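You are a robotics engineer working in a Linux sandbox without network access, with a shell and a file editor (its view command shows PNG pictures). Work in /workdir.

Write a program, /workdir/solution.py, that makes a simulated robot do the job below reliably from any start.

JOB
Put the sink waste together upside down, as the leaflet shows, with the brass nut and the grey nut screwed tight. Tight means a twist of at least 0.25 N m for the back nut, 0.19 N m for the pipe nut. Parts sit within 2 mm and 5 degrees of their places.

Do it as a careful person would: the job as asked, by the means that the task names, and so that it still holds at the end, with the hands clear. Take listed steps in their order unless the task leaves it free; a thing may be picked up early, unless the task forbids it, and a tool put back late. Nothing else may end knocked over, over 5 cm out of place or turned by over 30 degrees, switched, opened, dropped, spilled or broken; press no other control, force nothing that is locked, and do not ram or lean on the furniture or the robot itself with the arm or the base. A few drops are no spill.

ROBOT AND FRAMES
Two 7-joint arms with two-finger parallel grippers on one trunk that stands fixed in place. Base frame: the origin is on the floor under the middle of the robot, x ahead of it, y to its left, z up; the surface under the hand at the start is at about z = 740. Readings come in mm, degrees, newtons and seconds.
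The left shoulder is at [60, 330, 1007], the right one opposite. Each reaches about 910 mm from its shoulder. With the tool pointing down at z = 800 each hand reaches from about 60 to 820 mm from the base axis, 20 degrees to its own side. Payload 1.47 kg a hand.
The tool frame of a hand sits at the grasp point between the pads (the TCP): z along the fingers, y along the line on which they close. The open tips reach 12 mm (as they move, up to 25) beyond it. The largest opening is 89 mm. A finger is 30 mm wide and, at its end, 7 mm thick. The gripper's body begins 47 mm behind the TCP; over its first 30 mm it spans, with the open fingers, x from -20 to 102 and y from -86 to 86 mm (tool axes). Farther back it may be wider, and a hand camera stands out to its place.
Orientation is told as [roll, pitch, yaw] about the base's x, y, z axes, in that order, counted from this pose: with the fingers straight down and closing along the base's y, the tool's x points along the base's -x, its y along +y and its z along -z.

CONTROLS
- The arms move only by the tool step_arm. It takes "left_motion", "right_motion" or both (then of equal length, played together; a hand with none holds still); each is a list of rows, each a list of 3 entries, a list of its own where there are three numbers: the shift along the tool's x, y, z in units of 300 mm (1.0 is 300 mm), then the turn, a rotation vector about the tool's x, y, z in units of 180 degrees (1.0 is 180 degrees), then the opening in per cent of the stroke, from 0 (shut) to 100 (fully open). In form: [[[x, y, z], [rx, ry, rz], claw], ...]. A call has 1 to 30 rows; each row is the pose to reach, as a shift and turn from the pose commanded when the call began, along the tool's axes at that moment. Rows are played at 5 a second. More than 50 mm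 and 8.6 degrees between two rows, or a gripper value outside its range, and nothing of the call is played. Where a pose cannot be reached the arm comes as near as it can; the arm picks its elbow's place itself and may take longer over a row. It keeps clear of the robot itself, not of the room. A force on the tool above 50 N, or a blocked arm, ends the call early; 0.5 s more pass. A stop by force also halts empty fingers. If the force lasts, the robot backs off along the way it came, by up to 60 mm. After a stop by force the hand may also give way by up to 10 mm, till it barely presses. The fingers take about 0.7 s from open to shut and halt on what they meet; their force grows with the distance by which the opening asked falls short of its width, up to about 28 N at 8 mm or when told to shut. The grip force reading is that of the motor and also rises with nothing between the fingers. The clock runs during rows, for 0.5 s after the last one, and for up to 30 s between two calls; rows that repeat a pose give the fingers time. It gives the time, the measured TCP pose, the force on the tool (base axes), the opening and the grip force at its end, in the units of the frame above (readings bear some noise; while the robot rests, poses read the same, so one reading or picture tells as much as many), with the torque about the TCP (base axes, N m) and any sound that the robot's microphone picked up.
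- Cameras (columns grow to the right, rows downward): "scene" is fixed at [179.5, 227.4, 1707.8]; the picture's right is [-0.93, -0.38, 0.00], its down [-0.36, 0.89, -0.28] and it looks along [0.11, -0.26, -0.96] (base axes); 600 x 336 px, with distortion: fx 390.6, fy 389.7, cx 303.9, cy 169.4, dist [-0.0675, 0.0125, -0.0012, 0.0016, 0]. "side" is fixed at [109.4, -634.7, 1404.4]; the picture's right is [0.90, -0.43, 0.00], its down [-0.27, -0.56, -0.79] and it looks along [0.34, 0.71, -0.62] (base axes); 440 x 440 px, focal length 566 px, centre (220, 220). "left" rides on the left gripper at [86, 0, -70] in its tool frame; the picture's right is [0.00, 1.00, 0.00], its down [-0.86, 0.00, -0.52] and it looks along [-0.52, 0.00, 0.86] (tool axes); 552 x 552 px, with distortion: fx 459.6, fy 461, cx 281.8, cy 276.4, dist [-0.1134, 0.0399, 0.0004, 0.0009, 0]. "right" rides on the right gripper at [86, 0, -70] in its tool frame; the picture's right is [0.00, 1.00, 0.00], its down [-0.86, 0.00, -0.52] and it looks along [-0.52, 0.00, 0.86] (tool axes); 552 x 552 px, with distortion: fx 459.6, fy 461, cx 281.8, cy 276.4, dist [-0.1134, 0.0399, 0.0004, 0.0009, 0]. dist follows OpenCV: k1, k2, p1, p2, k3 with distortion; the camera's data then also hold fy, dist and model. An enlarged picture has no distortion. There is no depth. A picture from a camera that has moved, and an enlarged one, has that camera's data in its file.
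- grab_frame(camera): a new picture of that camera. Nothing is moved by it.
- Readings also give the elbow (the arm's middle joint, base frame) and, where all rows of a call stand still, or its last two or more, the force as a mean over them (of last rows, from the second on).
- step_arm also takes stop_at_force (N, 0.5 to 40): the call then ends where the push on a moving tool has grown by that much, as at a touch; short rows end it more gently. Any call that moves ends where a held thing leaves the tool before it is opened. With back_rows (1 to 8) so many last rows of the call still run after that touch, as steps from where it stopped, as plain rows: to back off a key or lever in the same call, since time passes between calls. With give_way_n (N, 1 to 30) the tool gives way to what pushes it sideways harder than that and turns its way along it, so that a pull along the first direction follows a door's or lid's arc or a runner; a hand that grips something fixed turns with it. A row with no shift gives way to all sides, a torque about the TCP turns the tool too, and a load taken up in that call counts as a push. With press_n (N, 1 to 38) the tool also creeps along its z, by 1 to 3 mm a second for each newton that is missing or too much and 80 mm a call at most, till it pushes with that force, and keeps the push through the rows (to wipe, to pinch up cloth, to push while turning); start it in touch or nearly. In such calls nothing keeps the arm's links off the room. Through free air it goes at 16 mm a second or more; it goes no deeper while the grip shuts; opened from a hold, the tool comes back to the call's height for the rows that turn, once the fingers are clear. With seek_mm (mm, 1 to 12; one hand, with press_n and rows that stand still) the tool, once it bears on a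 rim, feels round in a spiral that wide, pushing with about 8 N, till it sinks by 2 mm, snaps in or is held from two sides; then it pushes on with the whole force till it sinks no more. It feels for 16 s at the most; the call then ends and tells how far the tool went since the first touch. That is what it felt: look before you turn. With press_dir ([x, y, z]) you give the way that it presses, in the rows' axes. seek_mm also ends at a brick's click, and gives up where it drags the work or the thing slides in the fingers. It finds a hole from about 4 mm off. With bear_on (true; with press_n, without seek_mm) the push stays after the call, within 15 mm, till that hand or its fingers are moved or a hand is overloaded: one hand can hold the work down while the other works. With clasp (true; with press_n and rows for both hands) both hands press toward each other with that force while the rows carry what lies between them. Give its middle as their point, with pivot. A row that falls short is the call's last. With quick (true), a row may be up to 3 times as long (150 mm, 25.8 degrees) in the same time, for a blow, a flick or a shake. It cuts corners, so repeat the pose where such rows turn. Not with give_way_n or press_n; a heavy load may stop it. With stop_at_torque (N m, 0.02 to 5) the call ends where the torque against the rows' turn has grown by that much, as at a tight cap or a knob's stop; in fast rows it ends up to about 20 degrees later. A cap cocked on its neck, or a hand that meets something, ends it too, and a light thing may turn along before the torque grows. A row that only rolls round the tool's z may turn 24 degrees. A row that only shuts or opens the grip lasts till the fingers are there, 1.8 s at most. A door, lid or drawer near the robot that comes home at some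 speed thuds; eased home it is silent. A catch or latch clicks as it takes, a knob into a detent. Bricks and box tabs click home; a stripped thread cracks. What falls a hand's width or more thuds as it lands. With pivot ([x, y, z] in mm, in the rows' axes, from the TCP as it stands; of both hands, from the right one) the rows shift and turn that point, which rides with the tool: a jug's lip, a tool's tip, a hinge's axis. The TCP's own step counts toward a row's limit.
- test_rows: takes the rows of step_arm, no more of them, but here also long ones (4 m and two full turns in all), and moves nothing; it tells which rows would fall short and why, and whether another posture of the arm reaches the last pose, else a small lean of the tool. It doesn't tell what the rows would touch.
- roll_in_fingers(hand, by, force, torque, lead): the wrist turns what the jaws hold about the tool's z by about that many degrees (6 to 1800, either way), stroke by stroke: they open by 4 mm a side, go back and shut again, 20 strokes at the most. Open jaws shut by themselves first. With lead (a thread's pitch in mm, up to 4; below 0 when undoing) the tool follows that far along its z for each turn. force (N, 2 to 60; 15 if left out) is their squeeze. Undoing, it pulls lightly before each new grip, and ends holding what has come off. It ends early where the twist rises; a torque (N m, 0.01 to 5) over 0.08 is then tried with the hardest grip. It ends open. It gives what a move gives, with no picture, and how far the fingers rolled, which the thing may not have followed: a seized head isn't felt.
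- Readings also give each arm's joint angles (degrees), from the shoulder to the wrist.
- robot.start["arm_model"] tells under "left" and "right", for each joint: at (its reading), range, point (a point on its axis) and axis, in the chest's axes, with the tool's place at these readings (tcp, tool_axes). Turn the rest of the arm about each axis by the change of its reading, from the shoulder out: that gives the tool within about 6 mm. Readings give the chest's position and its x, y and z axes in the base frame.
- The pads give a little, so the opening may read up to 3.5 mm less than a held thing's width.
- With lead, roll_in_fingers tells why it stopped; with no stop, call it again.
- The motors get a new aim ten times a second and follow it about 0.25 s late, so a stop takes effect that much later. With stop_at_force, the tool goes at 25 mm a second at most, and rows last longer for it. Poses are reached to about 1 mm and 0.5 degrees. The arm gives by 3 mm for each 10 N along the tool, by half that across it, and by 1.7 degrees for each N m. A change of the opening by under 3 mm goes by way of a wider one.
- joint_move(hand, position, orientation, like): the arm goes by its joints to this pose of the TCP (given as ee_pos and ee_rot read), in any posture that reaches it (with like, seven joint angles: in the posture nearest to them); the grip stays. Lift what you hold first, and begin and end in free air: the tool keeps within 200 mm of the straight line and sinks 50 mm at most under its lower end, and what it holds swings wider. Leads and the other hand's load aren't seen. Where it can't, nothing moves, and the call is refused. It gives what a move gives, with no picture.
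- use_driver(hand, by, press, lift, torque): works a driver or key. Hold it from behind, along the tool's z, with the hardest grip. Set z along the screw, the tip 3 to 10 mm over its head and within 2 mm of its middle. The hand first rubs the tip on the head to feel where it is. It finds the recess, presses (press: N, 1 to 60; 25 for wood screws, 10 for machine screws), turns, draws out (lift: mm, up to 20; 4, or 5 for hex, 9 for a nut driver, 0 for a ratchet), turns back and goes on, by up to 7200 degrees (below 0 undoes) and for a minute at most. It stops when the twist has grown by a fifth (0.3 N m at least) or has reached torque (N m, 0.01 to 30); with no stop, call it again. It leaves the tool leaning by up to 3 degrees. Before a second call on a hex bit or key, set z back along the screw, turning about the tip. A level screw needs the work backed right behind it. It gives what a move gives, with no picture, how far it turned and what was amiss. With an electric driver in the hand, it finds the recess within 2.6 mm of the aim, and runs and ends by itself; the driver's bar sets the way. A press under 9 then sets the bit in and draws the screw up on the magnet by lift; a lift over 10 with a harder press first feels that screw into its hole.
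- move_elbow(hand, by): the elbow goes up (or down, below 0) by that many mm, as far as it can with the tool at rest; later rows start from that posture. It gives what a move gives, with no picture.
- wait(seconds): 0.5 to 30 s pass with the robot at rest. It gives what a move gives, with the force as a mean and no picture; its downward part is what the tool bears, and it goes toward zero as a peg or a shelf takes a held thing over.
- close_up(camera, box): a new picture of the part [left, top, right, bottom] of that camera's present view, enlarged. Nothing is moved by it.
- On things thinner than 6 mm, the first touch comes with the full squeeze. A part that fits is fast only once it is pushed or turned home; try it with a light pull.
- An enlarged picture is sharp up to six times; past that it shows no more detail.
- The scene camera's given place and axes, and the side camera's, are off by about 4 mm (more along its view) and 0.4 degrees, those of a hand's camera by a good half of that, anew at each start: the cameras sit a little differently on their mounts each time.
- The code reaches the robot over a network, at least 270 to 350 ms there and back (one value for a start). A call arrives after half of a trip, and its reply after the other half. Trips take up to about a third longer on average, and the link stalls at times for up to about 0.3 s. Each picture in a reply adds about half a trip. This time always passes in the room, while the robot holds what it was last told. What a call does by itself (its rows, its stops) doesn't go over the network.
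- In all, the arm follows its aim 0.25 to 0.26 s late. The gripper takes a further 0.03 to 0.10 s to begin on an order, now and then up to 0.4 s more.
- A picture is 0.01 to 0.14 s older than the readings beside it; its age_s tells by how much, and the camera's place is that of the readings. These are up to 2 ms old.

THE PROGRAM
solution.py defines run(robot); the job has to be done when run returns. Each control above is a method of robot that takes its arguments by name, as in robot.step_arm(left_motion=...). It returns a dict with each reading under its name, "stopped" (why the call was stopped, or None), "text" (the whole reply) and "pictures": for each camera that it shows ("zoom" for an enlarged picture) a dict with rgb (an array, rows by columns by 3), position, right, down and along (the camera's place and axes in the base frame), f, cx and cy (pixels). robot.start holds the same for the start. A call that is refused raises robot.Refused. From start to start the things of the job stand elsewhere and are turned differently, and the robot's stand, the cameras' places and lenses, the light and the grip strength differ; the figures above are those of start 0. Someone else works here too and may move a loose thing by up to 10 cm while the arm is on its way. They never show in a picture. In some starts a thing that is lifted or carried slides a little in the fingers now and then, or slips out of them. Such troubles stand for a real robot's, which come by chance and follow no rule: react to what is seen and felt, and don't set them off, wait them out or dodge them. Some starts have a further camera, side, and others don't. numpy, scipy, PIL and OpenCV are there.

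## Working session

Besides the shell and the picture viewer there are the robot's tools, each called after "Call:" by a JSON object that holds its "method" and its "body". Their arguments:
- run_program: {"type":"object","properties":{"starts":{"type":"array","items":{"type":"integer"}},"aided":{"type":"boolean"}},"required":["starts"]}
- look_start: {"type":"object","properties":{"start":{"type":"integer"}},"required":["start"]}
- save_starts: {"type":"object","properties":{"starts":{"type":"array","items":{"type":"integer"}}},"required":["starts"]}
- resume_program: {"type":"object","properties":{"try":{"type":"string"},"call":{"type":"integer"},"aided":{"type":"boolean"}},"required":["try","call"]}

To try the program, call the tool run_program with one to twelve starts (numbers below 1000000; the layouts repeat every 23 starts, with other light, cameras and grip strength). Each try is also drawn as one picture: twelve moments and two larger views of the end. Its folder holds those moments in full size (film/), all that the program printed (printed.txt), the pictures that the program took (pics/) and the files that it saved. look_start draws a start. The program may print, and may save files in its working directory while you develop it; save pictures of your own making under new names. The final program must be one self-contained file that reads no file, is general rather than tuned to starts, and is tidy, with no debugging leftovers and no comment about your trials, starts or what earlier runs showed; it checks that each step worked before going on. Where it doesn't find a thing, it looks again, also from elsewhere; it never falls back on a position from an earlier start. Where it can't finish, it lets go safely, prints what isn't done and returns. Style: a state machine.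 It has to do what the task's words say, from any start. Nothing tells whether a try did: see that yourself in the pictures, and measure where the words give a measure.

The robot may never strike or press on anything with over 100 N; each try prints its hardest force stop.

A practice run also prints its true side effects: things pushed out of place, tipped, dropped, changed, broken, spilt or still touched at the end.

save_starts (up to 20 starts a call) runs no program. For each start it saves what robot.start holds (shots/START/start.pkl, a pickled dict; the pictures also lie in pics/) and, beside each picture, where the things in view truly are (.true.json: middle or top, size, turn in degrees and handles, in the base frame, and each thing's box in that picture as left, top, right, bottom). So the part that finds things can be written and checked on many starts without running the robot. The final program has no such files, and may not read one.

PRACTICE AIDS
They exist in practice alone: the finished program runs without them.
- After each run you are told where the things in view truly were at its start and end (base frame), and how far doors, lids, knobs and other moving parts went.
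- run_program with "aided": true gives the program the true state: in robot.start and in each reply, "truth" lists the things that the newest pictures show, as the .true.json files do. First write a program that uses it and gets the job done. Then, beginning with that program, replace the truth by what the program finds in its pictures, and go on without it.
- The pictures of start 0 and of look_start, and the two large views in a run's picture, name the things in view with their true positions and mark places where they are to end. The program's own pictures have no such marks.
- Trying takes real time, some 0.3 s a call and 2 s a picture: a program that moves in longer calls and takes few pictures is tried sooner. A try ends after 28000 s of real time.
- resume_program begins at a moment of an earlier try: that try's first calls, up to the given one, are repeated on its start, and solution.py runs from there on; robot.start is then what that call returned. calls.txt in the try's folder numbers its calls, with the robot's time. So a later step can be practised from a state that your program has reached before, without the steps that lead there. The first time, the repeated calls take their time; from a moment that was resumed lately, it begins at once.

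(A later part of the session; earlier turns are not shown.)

```bash
cd /workdir; ls; wc -l src/*; cat src/a_geom.py src/b_model.py
```

```text
__pycache__
dev
pics
runs
shots
solution.py
src
src_v1
src_v2
src_v3
src_v4
src_v5
start0
view
  113 src/a_geom.py
  206 src/b_model.py
  320 src/c_vision.py
  202 src/d_arm.py
  311 src/e_room.py
  559 src/f_job.py
 1711 total
"""Puts the sink waste together upside down, in the order of the leaflet.

Lengths are in mm, angles in degrees, forces in N and torques in N m.
"""
import copy
import math
from collections import namedtuple
from functools import lru_cache, partial
from itertools import product

import cv2
import numpy as np
from scipy.spatial.transform import Rotation

# ---------------------------------------------------------------- geometry

UP = np.array([0.0, 0.0, 1.0])
FINGERS_DOWN = np.diag([-1.0, 1.0, -1.0])


def unit(v):
    return v / np.maximum(np.linalg.norm(v, axis=-1, keepdims=True), 1e-9)


def turn(vector):
    """Matrix of a rotation vector in degrees."""
    return cv2.Rodrigues(np.radians(vector, dtype=float))[0]


def cross(a, b):
    return np.array([a[1] * b[2] - a[2] * b[1], a[2] * b[0] - a[0] * b[2], a[0] * b[1] - a[1] * b[0]])


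def rotvec(matrix):
    return Rotation.from_matrix(matrix).as_rotvec(degrees=True)


def angle_between(a, b):
    return math.degrees(math.atan2(math.hypot(*cross(a, b)), a @ b))


def swing(a, b):
    """The shortest rotation that takes direction a to direction b."""
    normal = cross(a, b) + 1e-9 * cross(a, [0.6, 0.8, 0])
    return turn(normal * angle_between(a, b) / max(math.hypot(*normal), 1e-15))


def heading(degrees):
    return np.array([np.cos(np.radians(degrees)), np.sin(np.radians(degrees)), 0.0])


def azimuth(v):
    return np.degrees(np.arctan2(v[1], v[0]))


def wrap(degrees):
    return (degrees + 180) % 360 - 180


def flat(v):
    return np.array([v[0], v[1], 0.0])


def spread(items, count):
    """So many of the items, from all along the array."""
    return items[np.arange(count) * len(items) // count]


def tool_axes(yaw, pitch=0.0):
    """Fingers down, turned by yaw; a pitch above 0 brings the camera on top."""
    return turn(UP * yaw) @ turn([0, pitch, 0]) @ FINGERS_DOWN


class Pose(namedtuple('Pose', 'p R')):
    """A place and axes. For a round part, p is the middle of its foot and z its axis."""

    @staticmethod
    def along(foot, axis=UP):
        return Pose(np.array(foot, float), swing(UP, axis))

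    @property
    def z(self):
        return self.R[:, 2]

    def __matmul__(self, other):
        return Pose(self.p + self.R @ other.p, self.R @ other.R)

    def inverse(self):
        return Pose(-self.R.T @ self.p, self.R.T)

    def to_world(self, points):
        return points @ self.R.T + self.p

    def to_local(self, points):
        return (points - self.p) @ self.R

    def shifted(self, by):
        return Pose(self.p + by, self.R)

    def turned(self, vector, about):
        R = turn(vector)
        return Pose(about + R @ (self.p - about), R @ self.R)

    def towards(self, other, shift, angle):
        """The straight way to the other pose, in steps no longer than these."""
        way, spin = other.p - self.p, rotvec(other.R @ self.R.T)
        count = int(max(np.linalg.norm(way) / shift, np.linalg.norm(spin) / angle)) + 1
        return [Pose(self.p + way * k, turn(spin * k) @ self.R) for k in np.arange(1, count + 1) / count]


IDENTITY = Pose(np.zeros(3), np.eye(3))


# ---------------------------------------------------------------- the parts

class Part:
    """A round part, given by its section: (radius, height) corners, anticlockwise.

    colour is the middle and the spread of (log red/green, log blue/green, log brightness).
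    width is what the pads take, and grips are heights of the fingertips above the foot, the best first.
    seat is the height of its foot above that of the waste in the finished stack, and drop how far
    above its place it is let go, at least and at most. faint are the corners that show as no edge.
    """

    def __init__(self, name, section, colour, width, grips, seat, drop=(0, 2), faint=()):
        self.name, self.width, self.grips, self.seat, self.drop = name, width, grips, seat, drop
        self.opening = width + 16
        self.gaps = width, self.opening
        self.section = np.array(section, float)
        self.colour = np.array(colour, float)
        self.radius, self.height = self.section.max(0)
        self.shoulders = np.array([c for c in self.section if (self.section >= c).all(1).sum() == 1])
        self.rims = np.delete(self.section, list(faint), 0)
        self.faces = [(a, b) for a, b in zip(self.section, np.roll(self.section, -1, 0))
                      if np.linalg.norm(b - a) > 1.75]
        mask = np.zeros((int(self.height * 10) + 21, int(self.radius * 10) + 21), np.uint8)
        cv2.fillPoly(mask, [np.round(self.section * 10 + [0, 10]).astype(np.int32)], 1)
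        self.solid = cv2.erode(mask, np.ones((5, 5), np.uint8)) > 0
        self.skin, self.normals = self.surface()
        self.sketches = {}

    def middle(self, pose):
        return pose.p + pose.z * self.height / 2

    def top(self, pose):
        return pose.p + pose.z * self.height

    def centred(self, middle, axis):
        return Pose.along(middle - axis * self.height / 2, axis)

    def lowest(self, pose):
        """The height of the part's lowest point."""
        r, z = self.section.T
        return pose.p[2] + (z * pose.z[2] - r * np.hypot(*pose.z[:2])).min()

    def highest(self, pose):
        r, z = self.section.T
        return pose.p[2] + (z * pose.z[2] + r * np.hypot(*pose.z[:2])).max()

    def points(self, pose):
        return pose.to_world(self.skin)

    def distance(self, pose, points):
        """How near the points come to the part, taken as solid."""
        x, y, z = pose.to_local(points).T
        r, top = self.shoulders.T[:, :, None]
        return np.maximum(np.maximum(np.hypot(x, y) - r, z - top), -z).min()

    def grip(self, height, yaw, pitch):
        """The tool's pose, in the part's frame, when it holds the part."""
        axes, depth = tool_axes(yaw, pitch), 10 * abs(np.sin(np.radians(pitch)))
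        touch = UP * (height + depth * np.cos(np.radians(pitch)))
        return Pose(touch - axes[:, 2] * (tip_reach(self.width) - depth), axes)

    def hides(self, points, eye):
        """Which points the part hides from the eye (all in the part's own frame)."""
        bound = np.hypot(self.radius, self.height / 2)
        ray, to_middle = unit(eye - points), UP * self.height / 2 - points
        ahead = (to_middle * ray).sum(1)
        near = ((to_middle ** 2).sum(1) - ahead ** 2 < bound ** 2) & (ahead > -bound)
        start = points[near] + ray[near] * np.maximum(ahead[near] - bound, 0)[:, None]
        reach = np.r_[np.arange(0.4, 4, 0.4), np.arange(4, 2 * bound, 1.2)].astype(np.float32)
        x, y, z = np.float32(start.T[:, :, None]) + np.float32(ray[near].T[:, :, None]) * reach
        i = np.clip(z * 10 + 10.5, 0, self.solid.shape[0] - 1).astype(int)
        j = np.minimum(np.sqrt(x * x + y * y) * 10 + 0.5, self.solid.shape[1] - 1).astype(int)
        near[near] = self.solid[i, j].any(1)
        return near

    def edges(self, eye):
        """Points and tangents of the rims and outlines that an eye in the xz plane sees."""
        points, tangents = [], []
        for r, z in self.rims:
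            t = np.linspace(0, 2 * np.pi, int(np.pi * r), endpoint=False) + z
            points.append(np.c_[r * np.cos(t), r * np.sin(t), z + 0 * t])
            tangents.append(np.c_[-np.sin(t), np.cos(t), 0 * t])
        for a, b in self.faces:
            dr, dz = unit(b - a)
            cosine = (dz * a[0] + dr * (eye[2] - a[1])) / (dz * eye[0] + 1e-6)
            if dz > 0.8 and abs(cosine) < 0.9:
                r, z = np.linspace(a, b, int(b[1] - a[1]) + 3)[1:-1].T
                for t in np.arccos(cosine) * np.array([-1, 1]):
                    points.append(np.c_[r * np.cos(t), r * np.sin(t), z])
                    tangents.append(np.tile([dr * np.cos(t), dr * np.sin(t), dz], (len(r), 1)))
        points, tangents = np.vstack(points), np.vstack(tangents)
        seen = ~self.hides(points, eye)
        return points[seen], tangents[seen]

    def surface(self):
        """Points spread over the part's faces, with their normals."""
        points, normals = [], []
        for a, b in self.faces:
            dr, dz = unit(b - a)
            count = int(np.linalg.norm(b - a) / 4) + 1
            for r, z in a + (b - a) * (np.arange(count)[:, None] + 0.5) / count:
                t = np.linspace(0, 2 * np.pi, int(np.pi * r / 2), endpoint=False) + z
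                points.append(np.c_[r * np.cos(t), r * np.sin(t), z + 0 * t])
                normals.append(np.c_[dz * np.cos(t), dz * np.sin(t), 0 * t - dr])
        return np.vstack(points), np.vstack(normals)

    def sketch(self, pose, eye):
        """Edge points, their tangents and points on the faces, as the eye sees the part."""
        towards = eye - self.middle(pose)
        slant = 2 * round(angle_between(pose.z, towards) / 2)
        distance = 1.2 ** round(math.log(math.hypot(*towards), 1.2))
        if (slant, distance) not in self.sketches:
            eye = turn([0, slant, 0]) @ UP * distance + UP * self.height / 2
            faces = self.skin[(unit(eye - self.skin) * self.normals).sum(1) > 0.3]
            self.sketches[slant, distance] = *self.edges(eye), spread(faces[~self.hides(faces, eye)], 120)
        side = cross(pose.z, towards + 1e-3 * pose.R[:, 0])
        axes = np.array([cross(side, pose.z), side, pose.z * math.hypot(*side)]) / math.hypot(*side)
        points, tangents, faces = self.sketches[slant, distance]
        return pose.p + points @ axes, tangents @ axes, pose.p + faces @ axes


def washer(thickness):
    return [(26.4, 0), (33.5, 0), (34, .5), (34, thickness - .5), (33.5, thickness), (26.4, thickness),
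            (25.6, thickness - .8), (25.6, .8)]


CHROME = (-0.02, 0.09, 4.8), (0.15, 0.13, 0.8)
BLACK = (-0.04, 0.12, 4.05), (0.1, 0.1, 0.5)
RED = (0.69, -0.13, 5.1), (0.15, 0.15, 0.5)
BRASS = (0.22, -0.8, 4.7), (0.15, 0.3, 0.8)
BLUE = (-0.6, 0.6, 5.0), (0.2, 0.15, 0.7)
WHITE = (-0.04, 0.07, 5.15), (0.12, 0.12, 0.6)
GREY = (-0.08, 0.15, 4.75), (0.13, 0.12, 0.55)
GREEN = (-0.75, -0.29, 4.6), (0.25, 0.16, 0.7)

WASTE = Part('sink waste', [
    (20, 0), (36.5, 0), (37, .5), (37, 2.5), (36.5, 3), (24.5, 3), (24.5, 12), (25, 12), (25, 25.2), (24.2, 26),
    (20.3, 26), (20.3, 34), (21, 34), (21, 45.2), (20.15, 46), (17.15, 46), (16.25, 45.1), (16.25, 26), (20, 26)],
    CHROME, width=50, grips=(12,), seat=0, faint=(0, 1, 6, 7, 11, 12, 18))
RUBBER = Part('rubber washer', washer(5), BLACK, width=68, grips=(-2, 0, 1.3), seat=3, drop=(3, 10))
FIBRE = Part('fibre washer', washer(4), RED, width=68, grips=(-2, 0, 1.3), seat=8, drop=(3, 10))
BACK_NUT = Part('back nut', [
    (26.4, 0), (33.5, 0), (34, .5), (34, 2), (33.5, 2.5), (30.5, 2.5), (30.5, 14.5), (30.2, 15), (26.4, 15),
    (25.4, 14), (25.4, 1)], BRASS, width=62, grips=(5.5, 9.5), seat=12, faint=(5, 6))
SEAL = Part('collar seal', [
    (12.9, 0), (15.3, 0), (15.9, .6), (15.9, 7), (19.8, 7), (20.3, 7.5), (20.3, 14.5), (19.8, 15), (13.7, 15),
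    (12.9, 14.2)], BLUE, width=40.6, grips=(8.5, 10), seat=39, drop=(0, 4))
PIPE = Part('tail pipe', [
    (10.2, 0), (11.9, 0), (12.5, .6), (12.5, 7), (20, 7), (20.3, 7.4), (20.3, 9.6), (20, 10), (16, 10), (16, 94.5),
    (15.5, 95), (13.7, 95), (13, 94.2), (13, 10), (9.5, 10), (9.5, .7)],
    WHITE, width=32, grips=(62, 48, 75, 35), seat=47.5, faint=(13, 14))
PIPE_NUT = Part('pipe nut', [
    (22.3, 0), (26.2, 0), (26.5, .5), (26.5, 25.5), (26.2, 26), (17.2, 26), (16.4, 25.2), (16.4, 23), (21.5, 23),
    (21.5, .8)], GREY, width=53, grips=(12, 17), seat=35.2, drop=(3, 32), faint=(1, 3))
TRAP_NUT = Part('trap nut', [
    (17.2, 0), (26.2, 0), (26.5, .5), (26.5, 19.5), (26.2, 20), (22.4, 20), (21.55, 19.2), (21.55, 3), (17.2, 3),
    (16.4, 2.2), (16.4, .8)], WHITE, width=53, grips=(10, 13), seat=61.2, drop=(3, 25), faint=(1, 3))
CONE = Part('cone seal', [(17, 0), (20.3, 0), (20.9, .6), (20.9, 8), (19.05, 14), (16.25, 14), (16.25, .8)],
            GREEN, width=41.8, grips=(2.5, 4), seat=64.6, drop=(3, 25), faint=(1, 3))
PARTS = [WASTE, RUBBER, FIBRE, BACK_NUT, SEAL, PIPE, PIPE_NUT, TRAP_NUT, CONE]

# start is the height at which a nut meets its thread, twist what counts as tight. The hand takes it
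# at the height grip, with a pitch that keeps the palm off the pipe, and presses it down while it
# tightens, so that the loose waste does not turn along.
Thread = namedtuple('Thread', 'start lead twist grip pitch press')
THREADS = {BACK_NUT: Thread(21, 2.4, 0.25, 5.5, 0, 37), PIPE_NUT: Thread(44, 2.3, 0.19, 12, 43, 35)}

# ---------------------------------------------------------------- the hand

FULL_GAP = 89.0
CAMERA = Pose(np.array([86.0, 0, -70]), np.array([[0, -0.855, -0.518], [1, 0, 0], [0, -0.518, 0.855]]))


def tip_reach(gap):
    """How far the fingertips reach beyond the TCP."""
    return np.sqrt(55 ** 2 - (gap / 2 - 8) ** 2) - 30


def finger_boxes(gap):
    """Lower and upper corners, in the tool's frame, of boxes round the two fingers."""
    tip, boxes = tip_reach(gap), []
    for front, back, inner, outer in ((0, 5, 0, 9), (5, 40, 0, 14), (40, 52, 0, 26), (52, 85, 0, 42)):
        for y in (gap / 2 + np.array([inner, outer]), -gap / 2 - np.array([outer, inner])):
            boxes.append([(-15.5, y[0], tip - back), (15.5, y[1], tip - front)])
    return np.array(boxes)


def box_skin(low, high, spacing):
    """Points on the faces of a box."""
    grid = np.stack(np.meshgrid(*(np.linspace(a, b, int((b - a) / spacing) + 2) for a, b in zip(low, high))), -1)
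    return grid[((grid == low) | (grid == high)).any(-1)]


HAND_BODY = np.vstack([
    box_skin((-22, -50, -60), (22, 50, -48), 12), box_skin((-26, -50, -90), (26, 50, -60), 18),
    box_skin((-52, -16, -120), (-25, 16, -84), 18), box_skin((25, -10, -135), (80, 10, -92), 20),
    box_skin((79, -14, -98), (107, 14, -68), 15),
    [heading(a) * (40 if z < 160 else 52) - UP * z for a in range(0, 360, 30) for z in range(100, 301, 25)]])


@lru_cache(maxsize=None)
def hand_skin(*gaps):
    """Points on the wrist and the hand, with the fingers at each of the gaps, in the tool's frame."""
    return np.vstack([HAND_BODY] + [box_skin(low, high, 11) for gap in gaps for low, high in finger_boxes(gap)])
```

```bash
cd /workdir; cat src/d_arm.py
```

```text
# ---------------------------------------------------------------- the arms

MOST_ROWS = 30

# How a hand gives to each newton from below: up and outward in mm, and by tilting in degrees.
YIELD_DOWN, YIELD_INWARD, YIELD_TILT = 0.6, 0.28, 0.05


class Trouble(Exception):
    """A step did not work."""


class Chain:
    """The joints of an arm: tells which poses it reaches, and in what posture."""

    def __init__(self, model, chest):
        self.at, self.limits = np.array(model['at']), np.array(model['range'])
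        self.points = chest.to_world(np.array(model['point']))
        self.axes = unit(np.array(model['axis']) @ chest.R.T)
        self.tool = chest @ Pose(np.array(model['tcp']), np.array(model['tool_axes']).T)
        self.shoulder = self.points[0]

    def forward(self, joints):
        """The tool's pose, and a point on each joint's axis and its direction."""
        moved, points, axes = IDENTITY, [], []
        for point, axis, angle in zip(self.points, self.axes, joints - self.at):
            points.append(moved.to_world(point))
            axes.append(moved.R @ axis)
            moved = moved @ IDENTITY.turned(axis * angle, point)
        return moved @ self.tool, np.array(points), np.array(axes)

    def spare(self, joints):
        """How far each joint is from its end, or from where the elbow or the wrist is straight."""
        return np.r_[joints - self.limits[:, 0], self.limits[:, 1] - joints, joints[3] - 30, joints[5]]

    def posture(self, pose):
        """Joint angles for the pose with the elbow upright, or None if the arm would be near an end."""
        facing = azimuth(pose.p - 250 * pose.z - self.shoulder)
        joints = np.array([facing * self.axes[0][2], 0, 0, 100, 0, 95, 0])
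        tool, _, axes = self.forward(joints)
        joints[6] = rotvec(swing(pose.z, tool.z) @ pose.R @ tool.R.T) @ axes[6]
        for _ in range(15):
            tool, points, axes = self.forward(joints)
            miss = np.r_[pose.p - tool.p, 200 * np.radians(rotvec(pose.R @ tool.R.T))]
            if np.abs(miss).max() < 1:
                return wrap(joints) if self.spare(wrap(joints)).min() > 15 else None
            jacobian = np.c_[np.cross(axes, tool.p - points), 200 * axes].T * [1, 1, 0, 1, 1, 1, 1]
            step = np.degrees(jacobian.T @ np.linalg.solve(jacobian @ jacobian.T + 50 * np.eye(6), miss))
            joints = joints + step * min(1, 30 / np.abs(step).max())
        return None

    def strain(self, joints):
        """A cost for a posture: it grows near the ends of the arm's reach."""
        return np.inf if joints is None else (np.maximum(40 - self.spare(joints), 0) ** 2).sum() / 200


def effort(joints, other):
    """A cost for going from one posture to another."""
    return np.abs(joints - other).max() / 150


class Link:
    """The robot and the newest readings that it gave."""

    def __init__(self, robot):
        self.robot, self.readings = robot, robot.start

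    def call(self, control, **arguments):
        """Runs a control and tells why it was stopped, if it was."""
        try:
            self.readings = getattr(self.robot, control)(**arguments)
        except self.robot.Refused as refusal:
            raise Trouble(f'{control} was refused: {refusal}') from None
        return self.readings['stopped'] or ''


class Arm:
    """One arm with its hand and its camera."""

    def __init__(self, link, side):
        start = link.robot.start
        self.link, self.side, self.sign = link, side, 1 if side == 'left' else -1
        chest = Pose(np.array(start['chest position']), np.array(start['chest axes']).T)
        self.chain = Chain(start['arm_model'][side], chest)
        self.aim, self.opening, self.mount = self.pose, FULL_GAP, IDENTITY
        self.home = Pose(np.array([300, 520 * self.sign, 1080.0]), tool_axes(180))
        self.lens = View(start['pictures'][side], self.pose, self.gap, IDENTITY)

    def read(self, name):
        return np.array(self.link.readings[f'{self.side}_{name}'], float)

    @property
    def pose(self):
        axes = Rotation.from_euler('xyz', self.read('ee_rot'), degrees=True).as_matrix() @ FINGERS_DOWN
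        return Pose(self.read('ee_pos'), axes)

    @property
    def gap(self):
        return float(self.read('finger_gap'))

    @property
    def joints(self):
        return self.read('joint angles')

    @property
    def lag(self):
        """In free air: what to add to a pose, in its own frame, so that the hand really takes it."""
        return self.pose.inverse() @ self.aim

    def effort(self, joints):
        """A cost for taking that posture; it is higher if the other arm has to make room first."""
        return effort(joints, self.joints) + 2 * (np.linalg.norm(self.aim.p - self.home.p) < 10)

    def is_far(self, joints, most):
        """Whether a straight way would not lead to that posture, or a joint has more than so far to go."""
        halfway = self.chain.forward((joints + self.joints) / 2)[0]
        change = np.abs(joints - self.joints) / ([1] * 6 + [2])
        return change.max() > most or np.linalg.norm(rotvec(halfway.R @ self.aim.R.T)) > 80

    def follow(self, steps, rest=1, **limits):
        """Plays a row for each step: a pose for the hand or an opening for the fingers. Tells why it was stopped."""
        rows = [(self.aim, self.opening)]
        for step in steps + steps[-1:] * rest:
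            rows.append((step, rows[-1][1]) if isinstance(step, Pose) else (rows[-1][0], step))
        for first in range(1, len(rows), MOST_ROWS):
            batch = rows[first:first + MOST_ROWS]
            moves = [(self.aim.inverse() @ pose, min(opening / FULL_GAP, 1)) for pose, opening in batch]
            motion = [[list(move.p / 300), list(rotvec(move.R) / 180), 100 * share] for move, share in moves]
            stopped = self.link.call('step_arm', **{self.side + '_motion': motion}, **limits)
            self.aim, self.opening = batch[-1]
            if stopped:
                self.aim = self.pose
                return stopped
        return ''

    def move(self, *targets, step=40, opening=None, **options):
        """Goes through the targets on straight lines; a new opening is taken at the first of them."""
        legs = [start.towards(end, step, 8) for start, end in zip((self.aim, *targets), targets)]
        legs[0] += [opening] * (opening not in (None, self.opening))
        return self.follow(sum(legs, []), **options)

    def pushing(self, pose, newtons):
        """What to ask for so that the hand, held fast in a pose, pushes straight down: the arm yields aslant."""
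        inward = unit(flat(self.chain.shoulder - pose.p))
        tilted = pose.turned(cross(inward, UP) * YIELD_TILT * newtons, pose.p)
        return tilted.shifted((YIELD_INWARD * inward - YIELD_DOWN * UP) * newtons)

    def relax(self):
        """Takes off the force with which the hand pushes on something."""
        self.move(self.pose, step=10)

    def seek(self):
        """Feels round for the way down past a rim."""
        self.follow([self.aim], 0, press_n=10, press_dir=list(-self.aim.R[2]), seek_mm=3)
        self.aim = self.pose.shifted(-UP * 0.5 * self.read('contact_force')[2])
        self.relax()

    def settle(self, within=0.5):
        """In free air, takes out what is left between the pose that was asked for and the measured one."""
        target = self.aim
        for _ in range(3):
            miss, askew = self.pose.p - target.p, np.linalg.norm(rotvec(self.pose.R @ target.R.T)) > 0.6
            if np.linalg.norm(miss) < within and not askew:
                return
            self.aim = Pose(self.pose.p - 0.4 * np.clip(miss, -1, 1), self.pose.R if askew else target.R)
            self.move(target, step=20, rest=2)
        if np.linalg.norm(self.pose.p - target.p) > 4:
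            self.aim = self.pose
            raise Trouble(f'the {self.side} arm does not get to its place')

    def jump(self, target):
        """Goes by the joints, which also sets the elbow upright again."""
        joints = self.chain.posture(target)
        if joints is None:
            raise Trouble(f'the {self.side} arm does not reach its place')
        angles = Rotation.from_matrix(target.R @ FINGERS_DOWN).as_euler('xyz', degrees=True)
        if self.link.call('joint_move', hand=self.side, position=list(target.p), orientation=list(angles),
                          like=list(joints)):
            self.aim = self.pose
            raise Trouble(f'the {self.side} arm was stopped on its way')
        self.aim = target

    def open(self, opening):
        self.follow([opening], 2)

    def facing(self, point, axes, distance, aside=0):
        """The tool's pose, with these axes, from which the camera looks at a point."""
        return Pose(point - axes @ CAMERA.to_world(np.array([aside, 0, distance])), axes)

    def look(self, points=None, margin=12):
        """A picture: of the whole view, or enlarged round the points."""
        if points is None:
            picture = self.link.robot.grab_frame(camera=self.side)['pictures'][self.side]
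        else:
            lens = self.lens.moved(self.pose, self.gap)
            size, pixels = np.array(lens.rgb.shape[1::-1]) - 1, lens.project(points)
            half = min(np.ptp(pixels, axis=0).max() / 2 + margin * lens.scale(points[0]), size.min() / 2)
            middle = np.clip((pixels.min(0) + pixels.max(0)) / 2, half, size - half)
            box = [int(edge) for edge in np.r_[middle - half, middle + half]]
            picture = self.link.robot.close_up(camera=self.side, box=box)['pictures']['zoom']
        return View(picture, self.pose, self.gap, self.mount)
```

```bash
cd /workdir; cat src/e_room.py
```

```text
# ---------------------------------------------------------------- the room

TABLE_MIDDLE = np.array([470.0, 0.0, 740.0])
BOARD_HEIGHT = 8.0
BAR_HALF = np.array([46.0, 9.0])
TALLEST = BOARD_HEIGHT + PIPE.height
TRUNK = 130.0


class Room:
    """What is known of the table: the parts, the board, the bars under the washers and the leaflet."""

    def __init__(self):
        self.poses, self.last_seen, self.stack = {}, {}, [WASTE]
        self.board, self.bars, self.leaflet = None, {}, None

    @property
    def foot(self):
        return self.poses[WASTE].p

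    @property
    def table(self):
        return self.foot[2] - BOARD_HEIGHT if WASTE in self.poses else TABLE_MIDDLE[2]

    @property
    def ceiling(self):
        """A height that no part reaches."""
        return max([self.table + TALLEST] + [part.highest(pose) for part, pose in self.poses.items()])

    @property
    def anchor(self):
        """The part of the stack that the next part goes over or into."""
        return [part for part in self.stack if part in (WASTE, SEAL, PIPE)][-1]

    @property
    def marker(self):
        """The part by which the stack is known."""
        return BACK_NUT if BACK_NUT in self.stack else WASTE

    @property
    def missing(self):
        return [part for part in PARTS if part not in self.stack]

    @property
    def mouth(self):
        return self.anchor.top(self.poses[self.anchor])

    def others(self, *skip):
        return [(part, pose) for part, pose in self.poses.items() if part not in skip]

    def stacked(self, *skip, shift=0):
        return [(part, self.poses[part].shifted(shift)) for part in self.stack if part not in skip]

    def landing(self, part):
        """Where a part comes to rest when it is put on the stack."""
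        return Pose.along(self.foot + UP * (THREADS[part].start if part in THREADS else part.seat))

    def note(self, part, pose):
        """Notes where a loose part is. A washer that is first seen above the board lies on its bar."""
        upright = angle_between(pose.z, UP) < 4
        if part in (RUBBER, FIBRE) and part not in self.last_seen and pose.p[2] > self.foot[2] + 4:
            self.bars[part] = pose.p
        self.poses[part] = self.last_seen[part] = part.centred(part.middle(pose), UP) if upright else pose

    def move_stack(self, point):
        """Notes that the stack's axis goes through this point."""
        self.poses.update(self.stacked(shift=flat(point - self.foot)))

    def floor(self, points):
        """The height of the table, the board or a bar under each point; until they are seen, of what may be there."""
        if not self.board:
            return np.full(len(points), self.table + TALLEST)
        level = np.full(len(points), self.table)
        bars = [Block(Pose(top, self.board.top.R), BAR_HALF) for top in self.bars.values()]
        for top, half in [self.board] + bars:
            level[(np.abs(top.to_local(points)[:, :2]) < half + 2).all(1)] = top.p[2]
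        return level

    def headroom(self, points):
        return (points[:, 2] - self.floor(points)).min()

    def clearance(self, points, skip=()):
        """How far the points keep from the parts and the leaflet."""
        gaps = [part.distance(pose, points) for part, pose in self.others(*skip)]
        if self.leaflet:
            gaps.append(self.leaflet.to_local(points)[:, 2].min() - 6)
        return min(gaps, default=np.inf)

    def crowding(self, tool, gaps=(FULL_GAP,), skip=()):
        """A cost for the hand being there: near things, near the trunk, or low beyond the board's ends."""
        points = tool.to_world(hand_skin(*gaps))
        headroom = self.headroom(points)
        clearance = self.clearance(points, skip) if headroom > 0.9 else 0
        if clearance < 1.5:
            return np.inf
        cost = (max(14 - clearance, 0) / 6) ** 2 + max(3 - headroom, 0) / 2 + max(TRUNK - points[:, 0].min(), 0) / 10
        if self.board:
            beyond = np.abs(self.board.top.to_local(points)[:, 1]) - self.board.half[1] - 10
            cost += max(np.minimum(beyond, self.table + 70 - points[:, 2]).max(), 0) / 6
        return cost

    def before_leaflet(self, point, margin=-25):
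        return not self.leaflet or self.leaflet.to_local(point)[2] > margin

    def possible(self, part, pose):
        """Whether a part can be there: not in the table, the air, another part or the leaflet's drawings."""
        return (-15 < part.lowest(pose) - self.table < 60 and self.before_leaflet(part.middle(pose), 8)
                and all(other.distance(there, part.points(pose)) > -5 for other, there in self.others(part)))


# ---------------------------------------------------------------- planning

HOVER = 20.0

Choice = namedtuple('Choice', 'cost arm tool joints')
NO_CHOICE = Choice(np.inf, None, None, None)


def cheapest(choices):
    return min(choices, key=lambda choice: choice.cost, default=NO_CHOICE)


def drawn_back(tool):
    """Where a hand waits and looks before it goes round a part of the stack."""
    return tool.shifted(UP * 50 - 65 * flat(tool.z))


def drawn_in(arm, tool):
    """The pose, or one nearby, that the arm reaches while it keeps well off the other shoulder."""
    for shift, goal in product(range(0, 181, 30), (TABLE_MIDDLE, arm.chain.shoulder)):
        near = tool.shifted(unit(flat(goal - tool.p)) * shift)
        apart = np.linalg.norm(flat(near.p - arm.chain.shoulder * [1, -1, 1]))
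        if apart > 300 and arm.chain.posture(near) is not None:
            return near
    return tool


def feasible(choice, task):
    if choice.cost == np.inf:
        raise Trouble(f'there is no way to {task}')
    return choice


class Planner:
    """Chooses the arm and the pose of the hand for looking, picking up, putting down and screwing.

    doubt adds chance to the costs, so that what has failed is not tried the same way again.
    """

    def __init__(self, room):
        self.room, self.doubt, self.dice = room, 0.0, np.random.default_rng(0)

    def choice(self, arm, tool, cost):
        joints = arm.chain.posture(tool) if cost < np.inf else None
        return Choice(cost + arm.chain.strain(joints), arm, tool, joints)

    def chance(self):
        return self.doubt * self.dice.random()

    def nearest(self, choices):
        """The best choice, counting the way to it from where its arm is."""
        return cheapest(choice._replace(cost=choice.cost + choice.arm.effort(choice.joints) + self.chance())
                        for choice in choices if choice.cost < np.inf)

    def vantage(self, arms, point, pitch, distance):
        """A pose from which a camera looks at the point."""
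        tools = [(arm, arm.facing(point, tool_axes(yaw, pitch), distance)) for arm in arms for yaw in range(0, 360, 30)]
        choices = (self.choice(arm, tool, self.room.crowding(tool)) for arm, tool in tools)
        return feasible(self.nearest(choices), 'look at the place')

    def lift(self, part, grip):
        """How far above its landing the part must be let go, for the hand to keep off the stack."""
        points = (self.room.landing(part) @ grip).to_world(hand_skin(*part.gaps))
        margin = 3 if PIPE in self.room.stack else 0.9
        for lift in range(part.drop[0], part.drop[1] + 1):
            if all(other.distance(pose, points + UP * lift) > margin for other, pose in self.room.stacked()):
                return lift
        return np.inf

    def placings(self, arm, part, grip, foot, rise):
        """The ways to stand the held part upright on that foot, coming down from so much higher."""
        skip = self.room.stack + [part]
        tools = [Pose(foot, turn(UP * yaw)) @ grip for yaw in range(0, 360, 15)]
        lows = [self.choice(arm, tool, self.room.crowding(tool, part.gaps, skip)) for tool in tools]
        highs = [self.choice(arm, low.tool.shifted(UP * rise), low.cost) for low in lows]
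        return [low._replace(cost=high.cost) for low, high in zip(lows, highs) if high.cost < np.inf]

    def fittings(self, arm, part, grip):
        """The ways to put the held part on the stack."""
        lift, room = self.lift(part, grip), self.room
        if lift == np.inf:
            return []
        foot = room.landing(part).p + UP * lift
        return self.placings(arm, part, grip, foot, room.mouth[2] + HOVER - foot[2])

    def hover(self, fitting, part, grip):
        """A pose over the stack from which the camera sees the stack's mouth past the held part."""
        room, arm = self.room, fitting.arm
        above = fitting.tool.shifted(UP * (room.mouth[2] + HOVER - (fitting.tool @ grip.inverse()).p[2]))
        rim = room.mouth + np.array([heading(a) * 17 for a in range(0, 360, 15)])
        back = unit(flat(room.mouth - above.to_world(CAMERA.p)))

        def cost(shift):
            tool = above.shifted(shift)
            hidden = 1 - arm.lens.moved(tool, part.width).shows(rim, [(part, tool @ grip.inverse())]).mean()
            crowding = room.crowding(tool, part.gaps, room.stack)
            return 10 * max(hidden, 0.2) + np.linalg.norm(shift) / 20 + crowding + self.chance()

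        shifts = [back * out + UP * up for out in (-15, 0, 15, 30, 45) for up in (0, 20, 40)]
        return above.shifted(min(shifts, key=cost))

    def grips(self, part):
        """The ways to close round a part with the fingers level: cost, height, pitch and the tool's pose."""
        pose = self.room.poses[part]
        pose = Pose(pose.p, pose.R @ turn(UP * azimuth(pose.R[2])))
        pitches = range(-60, 106, 15) if part is PIPE else (0, 10, -10, 20, -20, 30, -30, 45, -45)
        for rank, height in enumerate(part.grips):
            for pitch, yaw in product(pitches, range(0, 360, 15)):
                tool = pose @ part.grip(height, yaw, pitch)
                slant, askew = angle_between(tool.z, -UP), abs(tool.R[2, 1])
                if askew > 0.14 or slant > 60:
                    continue
                if part.distance(pose, tool.to_world(hand_skin(part.opening))) > 3:
                    cost = rank / 2 + (pitch / (45 if part is PIPE else 14)) ** 2 + (slant / 50) ** 2 + 5 * askew
                    yield cost + self.room.crowding(tool, part.gaps, [part]) + self.chance(), height, pitch, tool

    def pick(self, arms, part):
        """The best way to take a part; one from which it has to be set down and taken anew comes last."""
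        found, fittings = NO_CHOICE, {}
        for cost, height, pitch, tool in sorted(self.grips(part), key=lambda grip: grip[0]):
            if cost >= found.cost:
                break
            grip = part.grip(height, 0, pitch)
            detour = 15 if grip.to_world(hand_skin(*part.gaps))[:, 2].min() > -5 else np.inf
            for arm in arms:
                choice = self.choice(arm, tool, cost)
                if choice.cost >= found.cost or arm.chain.posture(tool.shifted(UP * 120)) is None:
                    continue
                if (arm, height, pitch) not in fittings:
                    fittings[arm, height, pitch] = self.fittings(arm, part, grip)
                onward = [way.cost + effort(way.joints, choice.joints) for way in fittings[arm, height, pitch]]
                total = choice.cost + min(onward + [detour]) + arm.effort(choice.joints) / 2
                found = cheapest([found, choice._replace(cost=total)])
        return feasible(found, f'take the {part.name}')

    def free_spot(self, arms, arm, part, grip):
        """A way to set the held part down on the board, where both arms reach it if that can be."""
        top, half = self.room.board
        spots = [top.to_world(np.array([x, y, 0]))
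                 for x in np.linspace(-1, 1, 5) * (half[0] - 40) for y in np.linspace(-1, 1, 13) * (half[1] - 40)]
        costs = []
        for spot in spots:
            rim = spot + np.array([heading(a) * (part.radius + 22) for a in range(0, 360, 15)] + [UP * 0]) + UP
            gap = self.room.clearance(rim, [part]) if self.room.floor(rim).max() <= spot[2] else 0
            reach = max(np.linalg.norm(flat(spot - other.chain.shoulder)) for other in arms)
            costs.append(reach / 50 + max(30 - gap, 0) / 10 + self.chance() if gap > 0 else np.inf)
        for k in np.argsort(costs)[:min(12, np.isfinite(costs).sum())]:
            points = (Pose.along(spots[k]) @ grip).to_world(hand_skin(*part.gaps))
            foot = spots[k] + UP * max(spots[k][2] + 1 - points[:, 2].min(), 0)
            choice = self.nearest(way._replace(cost=way.cost + self.room.crowding(way.tool, part.gaps, [part]))
                                  for way in self.placings(arm, part, grip, foot, HOVER))
            if choice.cost < np.inf:
                return choice
        raise Trouble(f'there is no room to set the {part.name} down')

    def stroke(self, arms, nut):
        """The best start for turning a nut clockwise, and the angle through which the hand can turn from it."""
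        thread, found = THREADS[nut], (NO_CHOICE, 0)
        tools = [self.room.poses[nut] @ nut.grip(thread.grip, yaw, thread.pitch) for yaw in range(360, 0, -10)]
        costs = [self.room.crowding(tool, nut.gaps, self.room.stack) for tool in tools]
        for arm in arms:
            ways = [self.choice(arm, tool, cost) for tool, cost in zip(tools, costs)] * 2
            for first in range(len(tools)):
                worst = ways[first].cost
                waiting = self.choice(arm, drawn_back(tools[first]), 0 if worst < np.inf else worst)
                if waiting.cost == np.inf:
                    continue
                start = waiting.cost + self.chance() + arm.effort(waiting.joints) / 2
                for count in range(1, 25):
                    before, way = ways[first + count - 1:first + count + 1]
                    worst = max(worst, way.cost)
                    if worst == np.inf or np.abs(way.joints - before.joints).max() > 30:
                        break
                    if count >= 4 and start + worst + 40 / count < found[0].cost:
                        found = ways[first]._replace(cost=start + worst + 40 / count), 10 * count
        return feasible(found[0], f'turn the {nut.name}'), found[1]

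    def route(self, arm, target, skin, least, swing_over):
        """The poses above the two ends of a way between which the hand, given as points, passes everything.

        The hand keeps above the height least, and goes by its joints if it is to swing over.
        """
        room, ends = self.room, (arm.aim, target)
        lows = [end.to_world(skin)[:, 2].min() for end in ends]
        for level in least + np.arange(0, 260, 15):
            start, end = (end.shifted(UP * max(level - low, 0)) for end, low in zip(ends, lows))
            end = drawn_in(arm, end) if swing_over else end
            last = arm.chain.posture(end)
            if last is None:
                break
            way = [start] + start.towards(end, 15, 8)
            if swing_over:
                first = arm.chain.posture(start)
                first = arm.joints if first is None or effort(first, arm.joints) > 0.6 else first
                way = [arm.chain.forward(joints)[0] for joints in np.linspace(first, last, 12)[1:]]
            points = np.vstack([pose.to_world(skin) for pose in way])
            if min(room.headroom(points), room.clearance(points)) > (25 if swing_over else 15):
                return start, end
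        raise Trouble(f'the {arm.side} arm has no clear way')
```

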